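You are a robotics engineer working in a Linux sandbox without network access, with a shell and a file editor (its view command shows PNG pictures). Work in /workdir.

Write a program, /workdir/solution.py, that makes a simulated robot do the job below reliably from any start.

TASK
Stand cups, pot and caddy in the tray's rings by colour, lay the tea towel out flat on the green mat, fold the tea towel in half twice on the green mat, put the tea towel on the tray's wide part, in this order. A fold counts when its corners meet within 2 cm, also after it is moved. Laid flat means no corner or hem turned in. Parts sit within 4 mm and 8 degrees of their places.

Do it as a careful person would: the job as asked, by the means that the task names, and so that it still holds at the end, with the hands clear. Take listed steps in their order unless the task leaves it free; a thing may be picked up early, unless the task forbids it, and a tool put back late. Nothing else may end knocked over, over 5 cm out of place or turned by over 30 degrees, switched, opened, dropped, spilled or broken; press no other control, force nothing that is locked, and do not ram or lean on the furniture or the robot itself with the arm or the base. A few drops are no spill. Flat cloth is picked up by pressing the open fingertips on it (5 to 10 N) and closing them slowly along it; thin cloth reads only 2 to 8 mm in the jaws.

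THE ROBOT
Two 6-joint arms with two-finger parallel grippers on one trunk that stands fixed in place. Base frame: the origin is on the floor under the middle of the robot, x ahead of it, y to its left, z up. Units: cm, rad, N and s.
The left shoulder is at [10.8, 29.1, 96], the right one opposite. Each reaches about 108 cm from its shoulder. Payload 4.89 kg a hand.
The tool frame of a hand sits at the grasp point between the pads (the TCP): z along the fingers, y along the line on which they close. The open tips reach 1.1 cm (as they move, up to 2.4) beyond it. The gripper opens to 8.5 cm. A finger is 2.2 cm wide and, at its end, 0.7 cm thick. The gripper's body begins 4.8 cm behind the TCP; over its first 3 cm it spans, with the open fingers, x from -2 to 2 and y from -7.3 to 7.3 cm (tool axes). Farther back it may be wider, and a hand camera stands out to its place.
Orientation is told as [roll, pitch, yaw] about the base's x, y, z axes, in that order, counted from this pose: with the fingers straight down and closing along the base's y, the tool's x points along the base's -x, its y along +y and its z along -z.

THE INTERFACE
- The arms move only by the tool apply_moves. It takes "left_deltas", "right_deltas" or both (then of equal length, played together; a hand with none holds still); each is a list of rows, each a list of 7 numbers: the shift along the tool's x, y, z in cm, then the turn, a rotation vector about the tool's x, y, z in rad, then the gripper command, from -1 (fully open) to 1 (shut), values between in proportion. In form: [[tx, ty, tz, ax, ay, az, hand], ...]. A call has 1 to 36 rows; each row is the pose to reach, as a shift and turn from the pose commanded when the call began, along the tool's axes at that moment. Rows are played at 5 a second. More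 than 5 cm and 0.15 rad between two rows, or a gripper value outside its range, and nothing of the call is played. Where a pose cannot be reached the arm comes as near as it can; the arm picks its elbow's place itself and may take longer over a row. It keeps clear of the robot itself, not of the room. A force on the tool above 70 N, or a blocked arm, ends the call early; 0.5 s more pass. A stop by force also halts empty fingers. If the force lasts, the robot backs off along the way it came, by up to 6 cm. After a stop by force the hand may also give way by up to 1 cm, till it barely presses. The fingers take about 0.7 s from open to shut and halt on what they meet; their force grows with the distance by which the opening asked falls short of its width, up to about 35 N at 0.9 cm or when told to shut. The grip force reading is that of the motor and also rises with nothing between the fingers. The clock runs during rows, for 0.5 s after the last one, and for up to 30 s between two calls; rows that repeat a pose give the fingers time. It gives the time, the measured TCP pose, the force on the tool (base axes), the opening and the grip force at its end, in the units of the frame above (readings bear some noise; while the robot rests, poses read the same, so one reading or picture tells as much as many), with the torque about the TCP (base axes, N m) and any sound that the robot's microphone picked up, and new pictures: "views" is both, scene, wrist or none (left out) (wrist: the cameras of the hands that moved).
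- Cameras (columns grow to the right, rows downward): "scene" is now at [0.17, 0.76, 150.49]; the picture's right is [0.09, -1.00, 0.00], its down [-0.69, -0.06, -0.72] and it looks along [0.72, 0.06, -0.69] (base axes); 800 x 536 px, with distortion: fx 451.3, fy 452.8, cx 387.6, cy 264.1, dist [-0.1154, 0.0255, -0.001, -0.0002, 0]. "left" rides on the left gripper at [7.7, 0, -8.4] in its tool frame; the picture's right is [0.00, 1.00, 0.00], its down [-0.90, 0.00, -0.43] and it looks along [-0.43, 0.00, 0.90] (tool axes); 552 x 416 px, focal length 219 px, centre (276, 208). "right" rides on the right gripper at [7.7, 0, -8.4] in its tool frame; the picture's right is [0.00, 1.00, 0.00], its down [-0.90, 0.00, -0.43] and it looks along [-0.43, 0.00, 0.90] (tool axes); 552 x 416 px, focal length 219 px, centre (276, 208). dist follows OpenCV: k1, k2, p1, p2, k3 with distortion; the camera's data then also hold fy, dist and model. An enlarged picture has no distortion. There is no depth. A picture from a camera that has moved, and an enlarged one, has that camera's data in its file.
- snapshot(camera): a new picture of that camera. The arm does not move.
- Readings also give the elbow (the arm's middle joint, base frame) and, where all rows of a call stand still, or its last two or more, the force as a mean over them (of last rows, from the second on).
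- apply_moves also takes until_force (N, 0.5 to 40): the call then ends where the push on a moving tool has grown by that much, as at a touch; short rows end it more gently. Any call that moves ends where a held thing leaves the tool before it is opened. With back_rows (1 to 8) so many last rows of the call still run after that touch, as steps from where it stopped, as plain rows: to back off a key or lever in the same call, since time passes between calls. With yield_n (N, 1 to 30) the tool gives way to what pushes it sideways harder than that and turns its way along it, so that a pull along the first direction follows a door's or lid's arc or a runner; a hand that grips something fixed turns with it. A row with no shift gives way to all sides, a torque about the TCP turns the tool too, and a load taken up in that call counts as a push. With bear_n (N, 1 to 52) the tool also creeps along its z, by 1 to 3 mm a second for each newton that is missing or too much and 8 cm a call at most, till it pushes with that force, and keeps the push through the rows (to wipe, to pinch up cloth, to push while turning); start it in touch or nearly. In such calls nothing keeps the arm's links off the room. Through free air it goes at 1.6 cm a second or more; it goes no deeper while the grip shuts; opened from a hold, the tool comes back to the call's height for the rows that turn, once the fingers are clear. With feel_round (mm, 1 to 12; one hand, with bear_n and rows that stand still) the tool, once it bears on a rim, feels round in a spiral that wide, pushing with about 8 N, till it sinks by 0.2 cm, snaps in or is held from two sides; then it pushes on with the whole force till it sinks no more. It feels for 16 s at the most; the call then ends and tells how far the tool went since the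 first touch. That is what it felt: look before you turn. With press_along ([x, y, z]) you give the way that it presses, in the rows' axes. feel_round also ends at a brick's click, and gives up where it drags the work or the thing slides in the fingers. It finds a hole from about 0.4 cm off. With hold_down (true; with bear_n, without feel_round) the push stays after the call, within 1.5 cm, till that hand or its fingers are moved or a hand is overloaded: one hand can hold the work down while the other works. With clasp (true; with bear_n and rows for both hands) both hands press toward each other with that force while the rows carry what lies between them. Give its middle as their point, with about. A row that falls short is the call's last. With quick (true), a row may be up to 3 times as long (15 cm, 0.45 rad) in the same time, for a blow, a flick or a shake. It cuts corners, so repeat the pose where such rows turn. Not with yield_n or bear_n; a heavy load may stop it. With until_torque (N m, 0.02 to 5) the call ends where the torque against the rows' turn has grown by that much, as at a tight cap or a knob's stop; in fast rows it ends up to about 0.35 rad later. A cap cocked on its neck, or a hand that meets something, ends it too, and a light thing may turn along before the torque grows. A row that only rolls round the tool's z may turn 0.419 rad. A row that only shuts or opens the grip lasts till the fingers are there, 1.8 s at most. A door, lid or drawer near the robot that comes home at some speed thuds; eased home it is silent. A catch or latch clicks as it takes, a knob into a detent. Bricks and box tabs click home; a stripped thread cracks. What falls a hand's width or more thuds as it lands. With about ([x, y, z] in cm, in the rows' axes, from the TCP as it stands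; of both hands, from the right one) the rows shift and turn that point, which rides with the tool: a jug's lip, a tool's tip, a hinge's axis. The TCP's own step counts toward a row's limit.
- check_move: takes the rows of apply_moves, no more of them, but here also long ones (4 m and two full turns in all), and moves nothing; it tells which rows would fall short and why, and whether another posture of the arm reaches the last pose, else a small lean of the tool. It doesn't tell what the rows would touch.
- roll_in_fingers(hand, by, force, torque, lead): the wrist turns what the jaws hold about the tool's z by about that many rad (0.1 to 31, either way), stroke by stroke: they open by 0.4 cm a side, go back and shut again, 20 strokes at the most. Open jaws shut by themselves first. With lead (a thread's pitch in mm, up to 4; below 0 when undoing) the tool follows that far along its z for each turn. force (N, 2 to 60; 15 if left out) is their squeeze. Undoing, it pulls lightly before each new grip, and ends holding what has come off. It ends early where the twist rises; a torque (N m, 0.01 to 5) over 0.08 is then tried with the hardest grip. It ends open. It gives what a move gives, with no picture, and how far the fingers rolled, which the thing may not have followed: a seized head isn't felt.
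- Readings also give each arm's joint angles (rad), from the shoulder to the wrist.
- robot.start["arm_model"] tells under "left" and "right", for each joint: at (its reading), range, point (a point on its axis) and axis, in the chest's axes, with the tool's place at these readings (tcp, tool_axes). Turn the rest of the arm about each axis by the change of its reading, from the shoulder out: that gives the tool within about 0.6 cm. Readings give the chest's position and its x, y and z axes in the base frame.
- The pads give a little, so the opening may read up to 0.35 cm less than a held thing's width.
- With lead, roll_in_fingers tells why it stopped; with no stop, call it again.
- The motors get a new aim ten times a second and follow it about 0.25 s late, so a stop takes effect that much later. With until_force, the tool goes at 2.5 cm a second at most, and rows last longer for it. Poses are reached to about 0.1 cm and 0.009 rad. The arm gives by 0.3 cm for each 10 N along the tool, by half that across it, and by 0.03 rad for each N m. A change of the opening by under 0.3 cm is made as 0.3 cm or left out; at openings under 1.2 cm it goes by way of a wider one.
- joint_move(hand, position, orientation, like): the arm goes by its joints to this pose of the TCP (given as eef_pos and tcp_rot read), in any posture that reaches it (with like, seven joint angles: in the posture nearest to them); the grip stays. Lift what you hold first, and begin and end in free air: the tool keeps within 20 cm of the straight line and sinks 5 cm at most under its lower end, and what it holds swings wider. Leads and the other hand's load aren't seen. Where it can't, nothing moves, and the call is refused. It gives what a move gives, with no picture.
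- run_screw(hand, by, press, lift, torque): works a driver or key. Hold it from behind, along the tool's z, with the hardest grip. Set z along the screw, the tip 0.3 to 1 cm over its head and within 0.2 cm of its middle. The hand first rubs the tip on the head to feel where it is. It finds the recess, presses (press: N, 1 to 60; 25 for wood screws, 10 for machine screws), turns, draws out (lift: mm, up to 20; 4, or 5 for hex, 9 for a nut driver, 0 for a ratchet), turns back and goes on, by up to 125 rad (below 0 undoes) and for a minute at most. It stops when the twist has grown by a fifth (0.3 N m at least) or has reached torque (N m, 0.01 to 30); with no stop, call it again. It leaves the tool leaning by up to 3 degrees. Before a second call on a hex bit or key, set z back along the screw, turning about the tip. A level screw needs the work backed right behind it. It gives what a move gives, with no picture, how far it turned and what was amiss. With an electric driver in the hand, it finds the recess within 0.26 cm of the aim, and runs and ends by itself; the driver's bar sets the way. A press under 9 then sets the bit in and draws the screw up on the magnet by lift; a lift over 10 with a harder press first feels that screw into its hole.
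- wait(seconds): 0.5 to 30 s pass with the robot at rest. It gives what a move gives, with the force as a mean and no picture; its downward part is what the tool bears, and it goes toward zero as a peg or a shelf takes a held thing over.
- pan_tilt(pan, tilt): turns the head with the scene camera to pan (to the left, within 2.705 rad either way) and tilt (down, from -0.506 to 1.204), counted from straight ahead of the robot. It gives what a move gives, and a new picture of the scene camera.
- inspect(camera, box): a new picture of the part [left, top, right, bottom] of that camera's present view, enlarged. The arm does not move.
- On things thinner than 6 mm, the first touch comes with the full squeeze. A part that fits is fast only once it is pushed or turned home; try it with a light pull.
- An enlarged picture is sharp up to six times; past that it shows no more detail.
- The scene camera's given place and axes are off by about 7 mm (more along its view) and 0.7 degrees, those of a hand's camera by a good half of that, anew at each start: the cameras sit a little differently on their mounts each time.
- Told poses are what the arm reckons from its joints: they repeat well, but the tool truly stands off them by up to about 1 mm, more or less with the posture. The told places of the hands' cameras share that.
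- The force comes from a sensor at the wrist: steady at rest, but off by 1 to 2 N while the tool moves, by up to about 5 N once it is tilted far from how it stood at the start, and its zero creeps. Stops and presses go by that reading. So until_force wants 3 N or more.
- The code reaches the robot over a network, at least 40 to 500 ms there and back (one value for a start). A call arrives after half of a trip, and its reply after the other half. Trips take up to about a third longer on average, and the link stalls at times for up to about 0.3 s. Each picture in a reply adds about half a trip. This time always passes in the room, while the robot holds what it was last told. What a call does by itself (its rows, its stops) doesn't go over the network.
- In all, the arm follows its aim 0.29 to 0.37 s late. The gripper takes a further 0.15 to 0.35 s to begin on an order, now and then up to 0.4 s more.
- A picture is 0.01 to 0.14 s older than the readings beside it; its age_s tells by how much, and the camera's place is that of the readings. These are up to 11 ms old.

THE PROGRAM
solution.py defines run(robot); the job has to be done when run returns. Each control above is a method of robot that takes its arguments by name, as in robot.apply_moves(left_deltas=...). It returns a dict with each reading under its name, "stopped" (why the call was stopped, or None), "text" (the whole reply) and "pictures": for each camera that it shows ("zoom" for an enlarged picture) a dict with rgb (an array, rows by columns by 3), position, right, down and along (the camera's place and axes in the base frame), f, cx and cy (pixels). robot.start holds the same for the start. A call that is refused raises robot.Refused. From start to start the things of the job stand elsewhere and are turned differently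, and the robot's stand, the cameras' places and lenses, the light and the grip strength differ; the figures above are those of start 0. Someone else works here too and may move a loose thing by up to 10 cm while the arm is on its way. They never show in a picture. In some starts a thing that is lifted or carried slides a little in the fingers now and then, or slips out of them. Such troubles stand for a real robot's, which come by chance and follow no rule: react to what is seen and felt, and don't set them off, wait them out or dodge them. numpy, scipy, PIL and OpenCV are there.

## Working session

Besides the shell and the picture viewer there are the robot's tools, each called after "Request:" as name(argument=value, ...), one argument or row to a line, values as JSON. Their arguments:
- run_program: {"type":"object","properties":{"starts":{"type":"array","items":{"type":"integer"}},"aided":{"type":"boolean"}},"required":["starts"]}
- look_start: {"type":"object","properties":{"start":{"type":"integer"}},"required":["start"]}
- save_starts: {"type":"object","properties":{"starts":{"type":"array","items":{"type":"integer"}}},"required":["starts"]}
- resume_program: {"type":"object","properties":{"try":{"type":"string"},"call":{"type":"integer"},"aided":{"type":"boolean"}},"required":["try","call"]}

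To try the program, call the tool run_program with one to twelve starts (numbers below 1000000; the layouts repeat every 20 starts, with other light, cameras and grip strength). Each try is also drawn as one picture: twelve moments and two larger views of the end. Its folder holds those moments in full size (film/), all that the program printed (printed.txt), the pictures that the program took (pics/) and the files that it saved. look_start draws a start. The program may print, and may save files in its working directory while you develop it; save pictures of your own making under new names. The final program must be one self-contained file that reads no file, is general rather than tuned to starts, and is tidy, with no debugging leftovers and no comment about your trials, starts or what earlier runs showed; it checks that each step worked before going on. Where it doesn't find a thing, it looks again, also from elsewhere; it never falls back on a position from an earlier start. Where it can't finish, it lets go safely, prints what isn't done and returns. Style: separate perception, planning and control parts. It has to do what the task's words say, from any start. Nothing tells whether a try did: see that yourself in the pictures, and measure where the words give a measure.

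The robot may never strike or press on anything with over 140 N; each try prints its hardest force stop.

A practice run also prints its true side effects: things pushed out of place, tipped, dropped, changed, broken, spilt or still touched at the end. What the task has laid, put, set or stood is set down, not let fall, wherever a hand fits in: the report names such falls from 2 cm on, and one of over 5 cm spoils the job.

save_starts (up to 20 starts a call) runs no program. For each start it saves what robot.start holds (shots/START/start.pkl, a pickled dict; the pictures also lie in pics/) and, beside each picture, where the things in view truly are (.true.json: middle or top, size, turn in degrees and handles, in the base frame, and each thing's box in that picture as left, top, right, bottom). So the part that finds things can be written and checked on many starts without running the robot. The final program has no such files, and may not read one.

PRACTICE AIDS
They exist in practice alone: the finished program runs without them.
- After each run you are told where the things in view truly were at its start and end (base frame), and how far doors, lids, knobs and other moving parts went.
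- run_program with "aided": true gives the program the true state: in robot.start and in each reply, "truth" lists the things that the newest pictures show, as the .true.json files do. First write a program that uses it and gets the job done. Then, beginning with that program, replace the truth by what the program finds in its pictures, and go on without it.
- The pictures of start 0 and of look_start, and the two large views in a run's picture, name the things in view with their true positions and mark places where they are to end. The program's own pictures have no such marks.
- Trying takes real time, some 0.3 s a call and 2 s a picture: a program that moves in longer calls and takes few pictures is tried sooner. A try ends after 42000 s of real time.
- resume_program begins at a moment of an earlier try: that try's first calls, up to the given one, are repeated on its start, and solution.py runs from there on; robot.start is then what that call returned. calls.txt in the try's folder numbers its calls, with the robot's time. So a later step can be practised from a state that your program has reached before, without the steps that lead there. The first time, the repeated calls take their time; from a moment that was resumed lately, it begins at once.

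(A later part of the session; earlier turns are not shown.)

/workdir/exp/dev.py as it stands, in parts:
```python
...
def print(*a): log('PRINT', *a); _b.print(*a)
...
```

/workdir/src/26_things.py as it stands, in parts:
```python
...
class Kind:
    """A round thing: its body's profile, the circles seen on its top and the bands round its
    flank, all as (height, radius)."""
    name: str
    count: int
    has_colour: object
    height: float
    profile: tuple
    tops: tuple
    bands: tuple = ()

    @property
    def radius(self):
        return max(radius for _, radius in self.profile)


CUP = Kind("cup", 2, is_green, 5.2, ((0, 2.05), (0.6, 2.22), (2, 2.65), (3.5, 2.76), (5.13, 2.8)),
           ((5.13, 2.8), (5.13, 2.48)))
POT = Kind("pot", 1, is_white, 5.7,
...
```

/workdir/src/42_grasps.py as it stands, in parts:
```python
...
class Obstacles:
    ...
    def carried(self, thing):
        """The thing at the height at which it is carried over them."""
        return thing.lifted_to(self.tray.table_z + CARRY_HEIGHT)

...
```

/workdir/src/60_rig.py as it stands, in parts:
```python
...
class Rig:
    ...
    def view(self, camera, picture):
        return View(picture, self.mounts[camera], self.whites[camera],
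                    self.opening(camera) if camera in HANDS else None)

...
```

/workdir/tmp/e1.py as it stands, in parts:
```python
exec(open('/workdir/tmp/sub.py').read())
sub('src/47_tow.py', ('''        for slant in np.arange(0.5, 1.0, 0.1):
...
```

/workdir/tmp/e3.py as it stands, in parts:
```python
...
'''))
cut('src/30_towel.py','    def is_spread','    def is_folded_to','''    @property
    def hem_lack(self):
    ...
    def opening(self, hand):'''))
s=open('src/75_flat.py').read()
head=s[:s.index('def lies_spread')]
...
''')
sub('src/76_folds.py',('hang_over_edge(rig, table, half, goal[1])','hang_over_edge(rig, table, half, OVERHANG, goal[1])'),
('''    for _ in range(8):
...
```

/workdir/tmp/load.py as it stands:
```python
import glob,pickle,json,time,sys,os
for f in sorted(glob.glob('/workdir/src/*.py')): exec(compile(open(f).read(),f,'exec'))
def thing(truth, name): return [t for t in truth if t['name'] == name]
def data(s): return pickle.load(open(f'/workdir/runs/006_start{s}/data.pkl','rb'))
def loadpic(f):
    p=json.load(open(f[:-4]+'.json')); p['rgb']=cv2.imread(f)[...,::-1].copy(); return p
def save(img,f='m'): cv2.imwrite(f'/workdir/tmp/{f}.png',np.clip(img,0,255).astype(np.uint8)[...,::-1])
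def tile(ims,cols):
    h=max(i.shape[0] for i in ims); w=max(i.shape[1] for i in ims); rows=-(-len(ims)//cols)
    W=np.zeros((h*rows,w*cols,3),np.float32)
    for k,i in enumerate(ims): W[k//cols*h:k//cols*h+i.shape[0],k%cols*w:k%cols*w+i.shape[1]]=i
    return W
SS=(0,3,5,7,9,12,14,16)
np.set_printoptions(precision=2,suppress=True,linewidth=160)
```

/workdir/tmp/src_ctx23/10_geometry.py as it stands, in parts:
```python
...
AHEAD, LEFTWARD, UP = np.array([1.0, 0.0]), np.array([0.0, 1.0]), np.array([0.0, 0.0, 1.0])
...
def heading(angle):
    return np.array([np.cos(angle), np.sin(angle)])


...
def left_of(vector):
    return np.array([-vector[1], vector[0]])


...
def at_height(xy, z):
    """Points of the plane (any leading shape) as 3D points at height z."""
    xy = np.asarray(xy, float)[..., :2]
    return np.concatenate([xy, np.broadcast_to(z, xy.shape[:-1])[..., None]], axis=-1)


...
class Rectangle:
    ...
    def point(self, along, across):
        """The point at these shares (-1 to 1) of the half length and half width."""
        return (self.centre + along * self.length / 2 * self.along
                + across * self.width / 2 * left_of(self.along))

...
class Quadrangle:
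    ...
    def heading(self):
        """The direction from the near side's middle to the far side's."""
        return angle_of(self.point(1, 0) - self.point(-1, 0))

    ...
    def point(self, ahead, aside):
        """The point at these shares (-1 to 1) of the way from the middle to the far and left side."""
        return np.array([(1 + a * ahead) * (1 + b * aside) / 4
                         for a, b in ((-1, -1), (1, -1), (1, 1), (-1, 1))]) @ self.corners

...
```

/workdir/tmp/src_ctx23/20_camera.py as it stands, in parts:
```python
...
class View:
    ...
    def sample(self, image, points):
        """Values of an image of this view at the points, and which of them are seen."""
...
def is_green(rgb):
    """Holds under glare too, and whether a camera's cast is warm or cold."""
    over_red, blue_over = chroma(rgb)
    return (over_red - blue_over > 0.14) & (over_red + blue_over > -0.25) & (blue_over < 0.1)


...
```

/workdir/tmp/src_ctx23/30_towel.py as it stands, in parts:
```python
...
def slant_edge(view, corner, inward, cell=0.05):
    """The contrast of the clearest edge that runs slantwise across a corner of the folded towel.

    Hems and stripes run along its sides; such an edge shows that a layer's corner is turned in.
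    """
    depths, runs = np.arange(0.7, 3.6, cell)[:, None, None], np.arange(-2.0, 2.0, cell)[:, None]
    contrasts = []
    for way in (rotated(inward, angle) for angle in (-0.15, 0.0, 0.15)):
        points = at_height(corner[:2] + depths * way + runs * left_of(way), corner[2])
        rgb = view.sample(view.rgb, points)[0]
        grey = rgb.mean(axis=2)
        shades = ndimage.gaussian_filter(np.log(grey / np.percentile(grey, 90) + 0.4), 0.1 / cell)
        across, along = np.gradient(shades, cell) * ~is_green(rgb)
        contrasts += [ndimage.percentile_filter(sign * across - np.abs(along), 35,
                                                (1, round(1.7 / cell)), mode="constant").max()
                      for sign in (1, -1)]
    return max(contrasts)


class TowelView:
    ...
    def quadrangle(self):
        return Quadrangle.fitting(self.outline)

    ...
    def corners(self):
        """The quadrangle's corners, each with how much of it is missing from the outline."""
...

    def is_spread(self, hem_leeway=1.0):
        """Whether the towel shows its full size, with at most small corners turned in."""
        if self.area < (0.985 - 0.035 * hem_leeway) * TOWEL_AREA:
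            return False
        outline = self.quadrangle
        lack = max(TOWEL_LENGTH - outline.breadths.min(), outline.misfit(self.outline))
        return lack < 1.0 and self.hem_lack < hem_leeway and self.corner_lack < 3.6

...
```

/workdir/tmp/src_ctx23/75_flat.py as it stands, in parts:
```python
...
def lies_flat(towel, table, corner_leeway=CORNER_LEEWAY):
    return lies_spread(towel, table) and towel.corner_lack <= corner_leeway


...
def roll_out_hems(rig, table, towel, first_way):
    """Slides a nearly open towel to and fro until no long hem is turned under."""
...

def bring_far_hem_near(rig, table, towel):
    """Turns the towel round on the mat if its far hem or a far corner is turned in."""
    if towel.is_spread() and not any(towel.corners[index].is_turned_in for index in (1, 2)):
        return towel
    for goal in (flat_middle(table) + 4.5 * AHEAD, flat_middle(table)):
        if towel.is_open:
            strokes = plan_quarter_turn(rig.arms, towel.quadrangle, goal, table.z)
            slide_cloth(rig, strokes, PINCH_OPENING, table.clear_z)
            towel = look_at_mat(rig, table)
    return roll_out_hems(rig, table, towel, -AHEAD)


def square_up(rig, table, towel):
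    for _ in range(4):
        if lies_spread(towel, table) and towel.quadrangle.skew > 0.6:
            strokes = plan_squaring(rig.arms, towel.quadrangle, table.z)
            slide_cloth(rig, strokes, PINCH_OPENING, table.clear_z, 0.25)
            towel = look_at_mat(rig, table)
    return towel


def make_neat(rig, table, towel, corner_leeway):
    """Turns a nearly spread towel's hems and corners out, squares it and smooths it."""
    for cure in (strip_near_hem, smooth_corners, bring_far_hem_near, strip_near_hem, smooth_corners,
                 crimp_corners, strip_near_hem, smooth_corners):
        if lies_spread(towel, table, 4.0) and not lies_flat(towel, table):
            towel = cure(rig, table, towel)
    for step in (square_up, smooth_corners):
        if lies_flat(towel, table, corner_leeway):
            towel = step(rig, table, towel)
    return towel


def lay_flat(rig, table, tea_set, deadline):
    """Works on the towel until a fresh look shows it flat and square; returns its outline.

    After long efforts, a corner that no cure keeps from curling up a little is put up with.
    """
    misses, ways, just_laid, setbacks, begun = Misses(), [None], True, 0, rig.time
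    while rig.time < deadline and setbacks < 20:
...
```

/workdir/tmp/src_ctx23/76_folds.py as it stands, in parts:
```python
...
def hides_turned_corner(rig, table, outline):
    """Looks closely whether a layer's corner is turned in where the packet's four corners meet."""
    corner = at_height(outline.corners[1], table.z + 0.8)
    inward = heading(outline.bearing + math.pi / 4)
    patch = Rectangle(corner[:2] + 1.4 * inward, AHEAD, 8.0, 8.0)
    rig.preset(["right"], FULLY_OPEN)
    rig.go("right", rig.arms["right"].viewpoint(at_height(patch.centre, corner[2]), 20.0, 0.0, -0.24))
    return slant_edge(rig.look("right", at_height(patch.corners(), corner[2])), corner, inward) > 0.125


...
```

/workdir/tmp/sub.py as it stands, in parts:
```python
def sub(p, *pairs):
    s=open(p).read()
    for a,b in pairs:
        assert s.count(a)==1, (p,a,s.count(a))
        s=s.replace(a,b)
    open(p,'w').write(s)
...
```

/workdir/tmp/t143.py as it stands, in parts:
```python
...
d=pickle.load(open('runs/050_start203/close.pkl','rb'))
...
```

View /workdir/tmp/m.png

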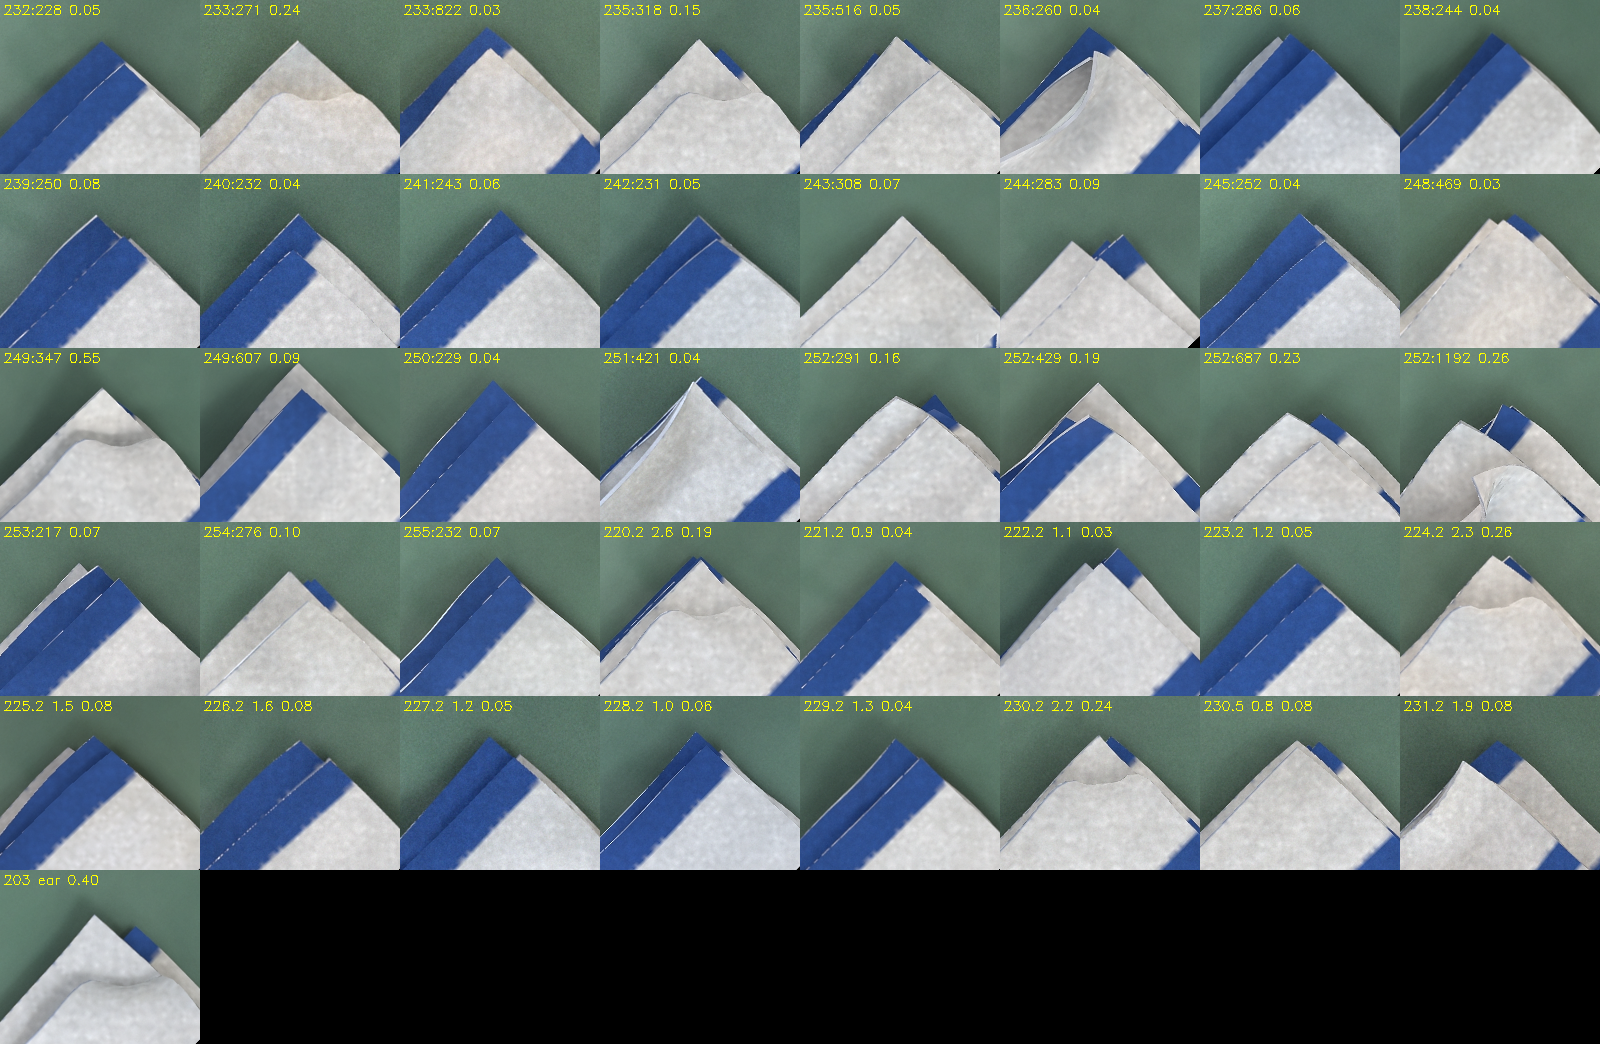

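```bash
cd /workdir; cat > tmp/t144.py <<'E'
__name__='x'
exec(open('/workdir/tmp/t143.py').read())
EARS=('233:271','235:318','249:347','252:1192','220.2','224.2','230.2','203')
def se(view, corner, inward, k, sat, angles, pct, run, d0, cell=0.05):
    depths, runs = np.arange(d0, 3.6, cell)[:, None, None], np.arange(-2.0, 2.0, cell)[:, None]
    contrasts = []
    for way in (rotated(inward, angle) for angle in angles):
        points = at_height(corner[:2] + depths * way + runs * left_of(way), corner[2])
        rgb = view.sample(view.rgb, points)[0]
        grey = rgb.mean(axis=2)
        shades = ndimage.gaussian_filter(np.log(grey / np.percentile(grey, 90) + 0.4), 0.1 / cell)
        across, along = np.gradient(shades, cell) * ~is_green(rgb)
        sc=np.minimum(1,sat/(np.hypot(across,along)+1e-9))
        contrasts += [ndimage.percentile_filter((sign * across - k*np.abs(along))*sc, pct,
                                                (1, round(run / cell)), mode="constant").max()
                      for sign in (1, -1)]
    return max(contrasts)
ear=np.array([d[0].startswith(EARS) for d in data])
import itertools
res=[]
for k,sat,angles,pct,run,d0 in itertools.product((1,1.5,2),(0.25,0.4,9),((-0.15,0,0.15),(-0.08,0.08)),(35,),(1.7,2.1),(0.7,1.2)):
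    s=np.array([se(*d[1:],k,sat,angles,pct,run,d0) for d in data])
    e=np.sort(s[ear]); g=np.sort(s[~ear])[::-1]
    res.append((e[0]/g[0],e[1]/g[0],k,sat,angles,pct,run,d0,e[:4].round(3).tolist(),g[:4].round(3).tolist()))
for r in sorted(res,reverse=True)[:14]: print(np.round(r[:2],2),*r[2:])
E
time python3 tmp/t144.py
```

```text
[2.25 2.35] 2 9 (-0.08, 0.08) 35 1.7 1.2 [0.11599999666213989, 0.12099999934434891, 0.1340000033378601, 0.14499999582767487] [0.052000001072883606, 0.035999998450279236, 0.03099999949336052, 0.013000000268220901]
[2.25 2.35] 2 9 (-0.08, 0.08) 35 1.7 0.7 [0.11599999666213989, 0.12099999934434891, 0.1340000033378601, 0.1459999978542328] [0.052000001072883606, 0.035999998450279236, 0.03099999949336052, 0.013000000268220901]
[2.17 2.28] 1.5 9 (-0.08, 0.08) 35 2.1 1.2 [0.09399999678134918, 0.0989999994635582, 0.14399999380111694, 0.1469999998807907] [0.0430000014603138, 0.028999999165534973, 0.024000000208616257, 0.009999999776482582]
[2.17 2.28] 1.5 9 (-0.08, 0.08) 35 2.1 0.7 [0.0949999988079071, 0.0989999994635582, 0.14399999380111694, 0.1469999998807907] [0.04399999976158142, 0.028999999165534973, 0.024000000208616257, 0.009999999776482582]
[2.05 2.25] 2 0.4 (-0.08, 0.08) 35 1.7 1.2 [0.10599999874830246, 0.11599999666213989, 0.13199999928474426, 0.14499999582767487] [0.052000001072883606, 0.035999998450279236, 0.03099999949336052, 0.013000000268220901]
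[2.05 2.25] 2 0.4 (-0.08, 0.08) 35 1.7 0.7 [0.10599999874830246, 0.11599999666213989, 0.13199999928474426, 0.1459999978542328] [0.052000001072883606, 0.035999998450279236, 0.03099999949336052, 0.013000000268220901]
[2.04 2.23] 1.5 9 (-0.08, 0.08) 35 1.7 1.2 [0.1420000046491623, 0.1550000011920929, 0.16699999570846558, 0.18400000035762787] [0.07000000029802322, 0.05700000002980232, 0.04500000178813934, 0.02800000086426735]
[2.04 2.23] 1.5 0.4 (-0.08, 0.08) 35 1.7 1.2 [0.1420000046491623, 0.1550000011920929, 0.16599999368190765, 0.16699999570846558] [0.07000000029802322, 0.05700000002980232, 0.04500000178813934, 0.02800000086426735]
[2.04 2.23] 1.5 9 (-0.08, 0.08) 35 1.7 0.7 [0.1420000046491623, 0.15600000321865082, 0.16699999570846558, 0.18400000035762787] [0.07000000029802322, 0.05700000002980232, 0.04500000178813934, 0.041999999433755875]
[2.04 2.23] 1.5 0.4 (-0.08, 0.08) 35 1.7 0.7 [0.1420000046491623, 0.15600000321865082, 0.16599999368190765, 0.16699999570846558] [0.07000000029802322, 0.05700000002980232, 0.04500000178813934, 0.02800000086426735]
[2.03 2.19] 1.5 0.4 (-0.08, 0.08) 35 2.1 1.2 [0.08799999952316284, 0.0949999988079071, 0.11999999731779099, 0.12300000339746475] [0.0430000014603138, 0.028999999165534973, 0.024000000208616257, 0.009999999776482582]
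[2.03 2.19] 1.5 0.4 (-0.08, 0.08) 35 2.1 0.7 [0.08799999952316284, 0.0949999988079071, 0.11999999731779099, 0.12300000339746475] [0.04399999976158142, 0.028999999165534973, 0.024000000208616257, 0.009999999776482582]
[2.03 2.07] 1 0.4 (-0.08, 0.08) 35 2.1 0.7 [0.12800000607967377, 0.13099999725818634, 0.1809999942779541, 0.18700000643730164] [0.06300000101327896, 0.054999999701976776, 0.05400000140070915, 0.050999999046325684]
[2.03 2.07] 1 0.4 (-0.08, 0.08) 35 2.1 1.2 [0.12800000607967377, 0.13099999725818634, 0.18000000715255737, 0.18700000643730164] [0.06300000101327896, 0.054999999701976776, 0.05400000140070915, 0.05000000074505806]
real	0m28.234s
user	0m28.372s
sys	0m0.052s
```

```bash
cd /workdir; python3 - <<'E'
exec(open('/workdir/tmp/sub.py').read())
sub('src/30_towel.py',
("for angle in (-0.15, 0.0, 0.15)):","for angle in (-0.08, 0.08)):"),
("sign * across - np.abs(along), 35,","sign * across - 1.5 * np.abs(along), 35,"),
('''    def is_spread(self, hem_leeway=1.0):''','''    @property
    def has_blue_hem_near(self):
        """Whether the long hem on which a stripe runs is the near one; the other hem is white."""
        offset = self.top.grid[self.stripes].mean(axis=0) - self.quadrangle.point(0, 0)
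        return offset @ heading(self.quadrangle.heading) < 0

    def is_spread(self, hem_leeway=1.0):'''))
sub('src/76_folds.py',("corner, inward) > 0.125","corner, inward) > 0.095"))
sub('src/75_flat.py',
('''def bring_far_hem_near(rig, table, towel):
    """Turns the towel round on the mat if its far hem or a far corner is turned in."""
    if towel.is_spread() and not any(towel.corners[index].is_turned_in for index in (1, 2)):
        return towel
    for goal in''','''def turn_round(rig, table, towel):
    for goal in'''),
('''    return roll_out_hems(rig, table, towel, -AHEAD)

''','''    return roll_out_hems(rig, table, towel, -AHEAD)


def bring_far_hem_near(rig, table, towel):
    """Turns the towel round on the mat if its far hem or a far corner is turned in."""
    if towel.is_spread() and not any(towel.corners[index].is_turned_in for index in (1, 2)):
        return towel
    return turn_round(rig, table, towel)

'''),
('''def make_neat(rig, table, towel, corner_leeway):
    """Turns a nearly spread towel's hems and corners out, squares it and smooths it."""
    for cure in''','''def turn_edges_out(rig, table, towel):
    for cure in'''),
('''            towel = cure(rig, table, towel)
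''','''            towel = cure(rig, table, towel)
    return towel


def make_neat(rig, table, towel, corner_leeway):
    """Turns a nearly spread towel's hems and corners out, squares it and smooths it.

    The white hem's corners curl more readily, so the blue hem is made the one that gets carried.
    """
    towel = turn_edges_out(rig, table, towel)
    if lies_flat(towel, table, corner_leeway) and not towel.has_blue_hem_near:
        towel = turn_edges_out(rig, table, turn_round(rig, table, towel))
'''))
E
cat src/26_things.py
```

```text
# ======================================================================================
# Perception: cups, pot, caddy and tray
# ======================================================================================

@dataclass(frozen=True)
class Kind:
    """A round thing: its body's profile, the circles seen on its top and the bands round its
    flank, all as (height, radius)."""
    name: str
    count: int
    has_colour: object
    height: float
    profile: tuple
    tops: tuple
    bands: tuple = ()

    @property
    def radius(self):
        return max(radius for _, radius in self.profile)


CUP = Kind("cup", 2, is_green, 5.2, ((0, 2.05), (0.6, 2.22), (2, 2.65), (3.5, 2.76), (5.13, 2.8)),
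           ((5.13, 2.8), (5.13, 2.48)))
POT = Kind("pot", 1, is_white, 5.7,
           ((0, 2.33), (0.8, 2.55), (1.7, 2.68), (2.6, 2.72), (4.24, 2.62), (4.7, 1.6), (4.95, 0.5)),
           ((4.24, 2.62), (5.45, 0.61)), ((3.93, 2.58),))
CADDY = Kind("caddy", 1, is_red, 5.7, ((0, 2.33), (4.9, 2.45), (5.68, 2.45)),
             ((5.68, 2.45),), ((4.25, 2.45),))
KINDS = (CUP, POT, CADDY)


@dataclass(eq=False)
class Thing:
    """Its axis points from foot to top; the score (up to 1) tells how well it fits the pictures."""
    kind: Kind
    foot: np.ndarray
    axis: np.ndarray
    score: float = 0.0

    @classmethod
    def around(cls, kind, middle, axis):
        return cls(kind, middle - kind.height / 2 * axis, axis)

    @property
    def middle(self):
        return self.foot + self.kind.height / 2 * self.axis

    @property
    def body(self):
        """A cloud of points on its flank."""
        return circles(self.foot, self.axis, self.kind.profile, 48)[0]

    @property
    def top_z(self):
        return max(self.body[:, 2].max(), self.foot[2] + self.kind.height * self.axis[2])

    @property
    def tilt(self):
        return math.acos(np.clip(self.axis[2], -1.0, 1.0))

    def overlaps(self, others):
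        return any(distance(self.middle[:2], other.middle[:2]) < 4.2 for other in others)

    def lifted_to(self, z):
        """The thing with its lowest point at height z."""
        return self.moved((z - self.body[:, 2].min()) * UP)

    def moved(self, shift, rotation_vector=np.zeros(3)):
        """The thing after a shift and a turn about its middle."""
        return Thing.around(self.kind, self.middle + shift, turn(rotation_vector) @ self.axis)

    def outline(self, view):
        """Points and tangents of the edges that a camera sees on it."""
        kind, camera_height = self.kind, (view.position - self.foot) @ self.axis
        parts = [silhouette(view, self.body, 40)]
        ends = (kind.tops if camera_height > kind.height
                else kind.profile[:1] if camera_height < 0 else ())
        parts += [circles(self.foot, self.axis, [end], round(8 * end[1]) + 4) for end in ends]
        points, tangents = circles(self.foot, self.axis, kind.bands, 32)
        facing = np.cross(tangents, self.axis) @ unit(view.position - self.middle) > 0.6
        return joined(parts + [(points[facing], tangents[facing])])


@dataclass
class Tray:
    """The tray; `yaw` points from its rings to its wide part."""
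    centre: np.ndarray
    yaw: float
    table_z: float

    HALF, WALL, HEIGHT, FLOOR = 14.2, 0.6, 1.95, 0.6
    RING_ROW, RING_PITCH, RING_HEIGHT, RING_RADII = 10.16, 6.8, 1.32, (2.51, 2.96)
    DIVIDER = (6.17, 6.67)

    @property
    def floor_z(self):
        return self.table_z + self.FLOOR

    @property
    def footprint(self):
        return Rectangle(self.centre, heading(self.yaw), 2 * self.HALF, 2 * self.HALF)

    @property
    def wide_part(self):
        inner, divider = self.HALF - self.WALL, self.DIVIDER[0]
        return Rectangle(self.centre + (inner - divider) / 2 * heading(self.yaw),
                         left_of(heading(self.yaw)), 2 * inner, inner + divider)

    def seat(self, ring):
        """The middle of a ring's floor."""
        ahead = heading(self.yaw)
        return at_height(self.centre - self.RING_ROW * ahead
                         + (ring - 1.5) * self.RING_PITCH * left_of(ahead), self.floor_z)

    def room_to_walls(self, points):
        """How far points are from the walls and the row of rings, seen from above."""
        return np.maximum(-self.footprint.margin(points), self.wide_part.margin(points))

    def ground_at(self, xy):
        return self.floor_z if self.footprint.margin(xy) > 0 else self.table_z

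    def outline(self, fine=True):
        """The top edges of rings and walls, or only their middle lines."""
        def edges_of(pair):
            return pair if fine else [np.mean(pair)]

        ahead = at_height(heading(self.yaw), 0.0)
        aside = np.cross(UP, ahead)
        top = at_height(self.centre, self.table_z + self.HEIGHT)
        rounds = [(self.RING_HEIGHT - self.FLOOR, radius) for radius in edges_of(self.RING_RADII)]
        parts = [circles(self.seat(ring), UP, rounds, 24) for ring in range(4)]
        walls = [(sign * offset * out, run) for out, run in ((ahead, aside), (aside, ahead))
                 for sign in (-1, 1) for offset in edges_of((self.HALF - self.WALL, self.HALF))]
        walls += [(-offset * ahead, aside) for offset in edges_of(self.DIVIDER)]
        stations = np.linspace(-12, 12, 14)[:, None]
        parts += [(top + middle + stations * run, np.tile(run, (14, 1))) for middle, run in walls]
        return joined(parts)


def hidden_by(view, points, things):
    """Which points lie behind any of the things, as a camera sees them."""
    hidden = np.zeros(len(points), bool)
    for thing in things:
        for centre in thing.foot + np.arange(0.0, thing.kind.height + 0.6)[:, None] * thing.axis:
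            share = (centre[2] - points[:, 2]) / (view.position[2] - points[:, 2])
            crossing = points + share[:, None] * (view.position - points)
            near = np.linalg.norm(crossing - centre, axis=1) < thing.kind.radius + 0.3
            hidden |= near & (share > 0)
    return hidden


def refine_tray(views, tray, things=(), reach=0.8):
    """The tray's exact pose near a guess, and how well it fits (0 to 1)."""
    def posed(pose):
        return Tray(pose[:2], pose[2] / 10, tray.table_z)

    def outline_in(view, pose):
        points, tangents = posed(pose).outline()
        shown = ~hidden_by(view, points, things) & view.project(points)[1]
        return points[shown], tangents[shown]

    def moved(points, pose, change):
        pivot = at_height(pose[:2], 0.0)
        return (points - pivot) @ turn(change[2] / 10 * UP).T + pivot + at_height(change, 0.0)

    def best_near(edge_maps, pose, span, step):
        shifts, options = square_of_shifts(span, step), []
        for twist in np.arange(-span, span + step / 2, step):
            scores = best_agreement(edge_maps, lambda view: outline_in(view, pose + twist * UP),
                                    shifts)
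            options.append((scores.max(), pose + shifts[np.argmax(scores)] + twist * UP))
        return max(options, key=lambda option: option[0])

    edge_maps = [Edges(view, at_height(tray.centre, tray.table_z), 0.05) for view in views]
    pose = best_near(edge_maps, np.r_[tray.centre, 10 * tray.yaw], reach, 0.1)[1]
    pose = fit_outline(edge_maps, outline_in, moved, pose, (0.18, 0.12))
    return posed(pose), best_near(edge_maps, pose, 0.0, 1.0)[0]


def find_tray(views, low, high, z):
    """The tray within a region, or None."""
    tops = [TopView(view, low, high, z + 1.2, 0.5) for view in views]
    wood = np.mean([np.float32(is_wood(top.rgb) & top.seen) for top in tops], axis=0)
    inside, around = disc(27), disc(42) - np.pad(disc(36), 6)
    density = (cv2.filter2D(wood, -1, inside / inside.sum(), borderType=cv2.BORDER_CONSTANT)
               - cv2.filter2D(wood, -1, around / around.sum(), borderType=cv2.BORDER_CONSTANT) / 2)
    centre = tops[0].place(np.unravel_index(np.argmax(density), density.shape))
    edge_maps = [Edges(view, at_height(centre, z), 0.4) for view in views]
    shifts, options = square_of_shifts(6.0, 0.5), []
    for yaw in np.radians(np.arange(0, 360, 3)):
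        outline = Tray(centre, yaw, z).outline(fine=False)
        scores = best_agreement(edge_maps, lambda view: outline, shifts)
        options.append((scores.max(), Tray(centre + shifts[np.argmax(scores), :2], yaw, z)))
    tray, fit = refine_tray(views, max(options, key=lambda option: option[0])[1])
    return tray if fit > 0.35 else None


def ring_kinds(views, tray):
    """The kind of thing whose colour each ring's floor has; None if they don't make the set."""
    votes = np.zeros((4, len(KINDS)))
    for view, ring in itertools.product(views, range(4)):
        colours, seen = view.sample(view.rgb, tray.seat(ring) + square_of_shifts(1.0, 0.5))
        votes[ring] += [(kind.has_colour(colours) & seen).sum() for kind in KINDS]
    kinds = [KINDS[index] for index in np.argmax(votes, axis=1)]
    return kinds if all(kinds.count(kind) == kind.count for kind in KINDS) else None


def colour_share(views, thing, shifts=np.zeros((1, 3))):
    """How much of a thing's flank has its kind's colour in the views, for each shift of it."""
    matching, shown = np.zeros(len(shifts)), np.zeros(len(shifts))
    for view in views:
        aside = unit(np.cross(thing.axis, view.position - thing.middle))
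        spots = np.array([thing.foot + 1.6 * np.cross(aside, thing.axis) + step * aside + z * thing.axis
                          for step in (-1.2, 0.0, 1.2) for z in (2.0, 3.3)])
        colours, seen = view.sample(view.rgb, spots[:, None] + shifts)
        matching += (thing.kind.has_colour(colours) & seen).sum(axis=0)
        shown += seen.sum(axis=0)
    return matching / np.maximum(shown, 6)


def colour_fill(views, thing):
    """How much of the inside of a thing's outline has its kind's colour in the views."""
    matching, shown = 0, 0
    for view in views:
        rim = silhouette(view, thing.body, 24)[0]
        spots = np.vstack([thing.middle, 0.85 * rim + 0.15 * thing.middle])
        colours, seen = view.sample(view.rgb, spots)
        matching, shown = matching + (thing.kind.has_colour(colours) & seen).sum(), shown + seen.sum()
    return matching / max(shown, 24)


def best_shifted(edge_maps, thing, shifts):
    """The thing at that of the shifts at which it fits best."""
    scores = best_agreement(edge_maps, thing.outline, shifts)
    return replace(thing.moved(shifts[np.argmax(scores)]), score=float(scores.max()))


def by_score(things):
    return sorted(things, key=lambda thing: -thing.score)


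def fit_thing(edge_maps, thing, freedoms, reaches):
    """Fits a thing to the edges by motions that combine the freedoms (rows of shift and turn)."""
    def posed(amounts):
        return thing.moved(*np.split(amounts @ freedoms, 2))

    def moved(points, amounts, change):
        middle, (shift, rotation) = posed(amounts).middle, np.split(change @ freedoms, 2)
        return middle + shift + (points - middle) @ turn(rotation).T

    amounts = fit_outline(edge_maps, lambda view, amounts: posed(amounts).outline(view), moved,
                          np.zeros(len(freedoms)), reaches)
    return best_shifted(edge_maps, posed(amounts), np.zeros((1, 3)))


def refine_place(views, thing, reach):
    """A thing's exact place near a guess that has its height and its axis right."""
    edge_maps = [Edges(view, thing.foot, 0.06) for view in views]
    return fit_thing(edge_maps, best_shifted(edge_maps, thing, square_of_shifts(reach, 0.1)),
                     np.eye(6)[:2], (0.2, 0.12))


def refine_pose(edge_maps, thing):
    """A thing's exact place and axis near a guess."""
    return fit_thing(edge_maps, thing, np.diag([1, 1, 1, 0.3, 0.3, 0.3]), (0.3, 0.2, 0.12))


def find_pose(views, rough, tray):
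    """The exact pose, whichever way up, of a thing whose middle is roughly known.

    Its score is lowered if its colour doesn't fill its outline or if it can't be resting there.
    """
    def judged(thing):
        clearance = thing.body[:, 2].min() - tray.ground_at(thing.middle)
        belief = min(colour_fill(views, thing) / 0.75, 1.0) * (-0.8 < clearance < 3.5)
        return replace(thing, score=thing.score * belief)

    coarse, fine = ([Edges(view, rough.middle, grain) for view in views] for grain in (0.18, 0.06))
    shifts = square_of_shifts(1.2, 0.4, (-0.8, -0.4, 0.0, 0.4, 0.8))
    guesses = by_score(best_shifted(coarse, Thing.around(rough.kind, rough.middle, axis), shifts)
                       for axis in directions(200))[:5]
    guesses += [best_shifted(coarse, Thing.around(rough.kind, guess.middle, -guess.axis), shifts)
                for guess in guesses[:2]]
    best = by_score(judged(refine_pose(fine, guess)) for guess in guesses)[0]
    return judged(settled(views, best, tray))


def refine_held(view, meant, closing):
    """The exact pose of a thing in the jaws. It may have slid down, and swung about their line;
    the farther, the plainer that has to show. A slight swing can't be told from none."""
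    def best_of(edge_maps, guesses, ways, *steps):
        shifts = np.array(list(itertools.product(*steps))) @ ways
        return by_score(best_shifted(edge_maps, guess, shifts) for guess in guesses)

    def belief(thing):
        return (thing.score - 0.07 * distance(thing.middle, meant.middle)
                - 0.25 * distance(thing.axis, meant.axis) - 0.08 * (thing in swung))

    coarse, fine = ([Edges(view, meant.foot, grain)] for grain in (0.12, 0.06))
    ways = np.array([closing, UP, np.cross(closing, UP)])
    freedoms = np.block([[ways, np.zeros((3, 3))], [np.zeros(3), 0.3 * closing]])
    slid = [best_of(fine, [meant], ways[:2], np.arange(-0.4, 0.41, 0.1), np.arange(low, 0.61, 0.1))[0]
            for low in (-0.4, -2.6)]
    swung = best_of(coarse, [meant.moved(0.0, swing * closing) for swing in np.arange(-1.0, 1.01, 0.1)],
                    ways[1:], np.arange(-3.6, 0.61, 0.2), np.arange(-2.0, 2.01, 0.2))
    swung = [fit_thing(fine, guess, freedoms, (0.2, 0.12)) for guess in swung[:3] + slid[:1]]
    swung = [thing for thing in swung if distance(thing.axis, meant.axis) > 0.18]
    return max([fit_thing(fine, guess, freedoms[:2], (0.2, 0.12)) for guess in slid] + swung, key=belief)


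def search_poses(views, models, shifts, region, tray):
    """Rough poses in a region at which any of the models fits, the likeliest first.

    The models rest at the origin; they are tried at the shifts round the points of a grid.
    """
    (low, high), block, found = region, np.ptp(shifts[:, 0]), []
    edge_maps = [Edges(view, at_height((low + high) / 2, tray.table_z), 0.22) for view in views]
    for xy in itertools.product(*(np.arange(a + block / 2, b, block) for a, b in zip(low, high))):
        for model in models:
            thing = model.moved(at_height(xy, tray.ground_at(xy)))
            likely = shifts[colour_share(views, thing, shifts) > 0.45]
            if len(likely):
                found.append(best_shifted(edge_maps, thing, likely))
    return apart(found)[:models[0].kind.count + 4]


def apart(things):
    """The things by falling score, without those that overlap a better one."""
    kept = []
    for thing in by_score(things):
        if not thing.overlaps(kept):
            kept.append(thing)
    return kept


def settled(views, thing, tray):
    """The thing exactly upright on the ground, unless the views plainly show that it leans."""
    foot = at_height(thing.middle, tray.ground_at(thing.middle))
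    upright = refine_place(views, Thing(thing.kind, foot, UP), 0.8)
    leans = thing.tilt > 0.13 and thing.score > upright.score + 0.05 + 0.06 * min(thing.tilt, 1.2)
    return thing if leans else upright


def fit_leaning(views, upright):
    """The best fit for a thing that seems upright if it were leaning, as it does on a rim."""
    edge_maps = [Edges(view, upright.middle, 0.06) for view in views]
    leans = [tilt * at_height(heading(step * math.pi / 5), 0.0)
             for tilt in (0.2, 0.33) for step in range(10)]
    shifts = square_of_shifts(0.8, 0.1, (0.2, 0.4, 0.6))
    guesses = by_score(best_shifted(edge_maps, upright.moved(0.0, lean), shifts) for lean in leans)
    return by_score(refine_pose(edge_maps, guess) for guess in guesses[:2])[0]


def find_standing(views, region, tray):
    """The cups, pot and caddy that are plainly seen standing in a region."""
    roughs = [rough for kind in KINDS for rough in search_poses(
        views, [Thing(kind, np.zeros(3), UP)], square_of_shifts(2.4, 0.3), region, tray)]
    found = apart(refine_place(views, rough, 0.8) for rough in roughs)
    found = [settled(views, fit_leaning(views, thing), tray) for thing in found if thing.score > 0.45]
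    found = [thing for thing in by_score(found) if thing.score > 0.52 and thing.tilt < 0.3]
    return [thing for kind in KINDS
            for thing in [other for other in found if other.kind is kind][:kind.count]]


def find_likely(views, kind, region, tray, known):
    """Poses, whichever way up, in which a missing thing may be; the likeliest first."""
    models = [Thing.around(kind, kind.radius * UP, axis) for axis in (UP, *directions(36)[2:18])]
    roughs = search_poses(views, models, square_of_shifts(3.2, 0.4, (0.0, 0.8)), region, tray)
    found = [find_pose(views, rough, tray) for rough in roughs if not rough.overlaps(known)]
    return [thing for thing in apart(found) if thing.score > 0.3 and not thing.overlaps(known)]
```

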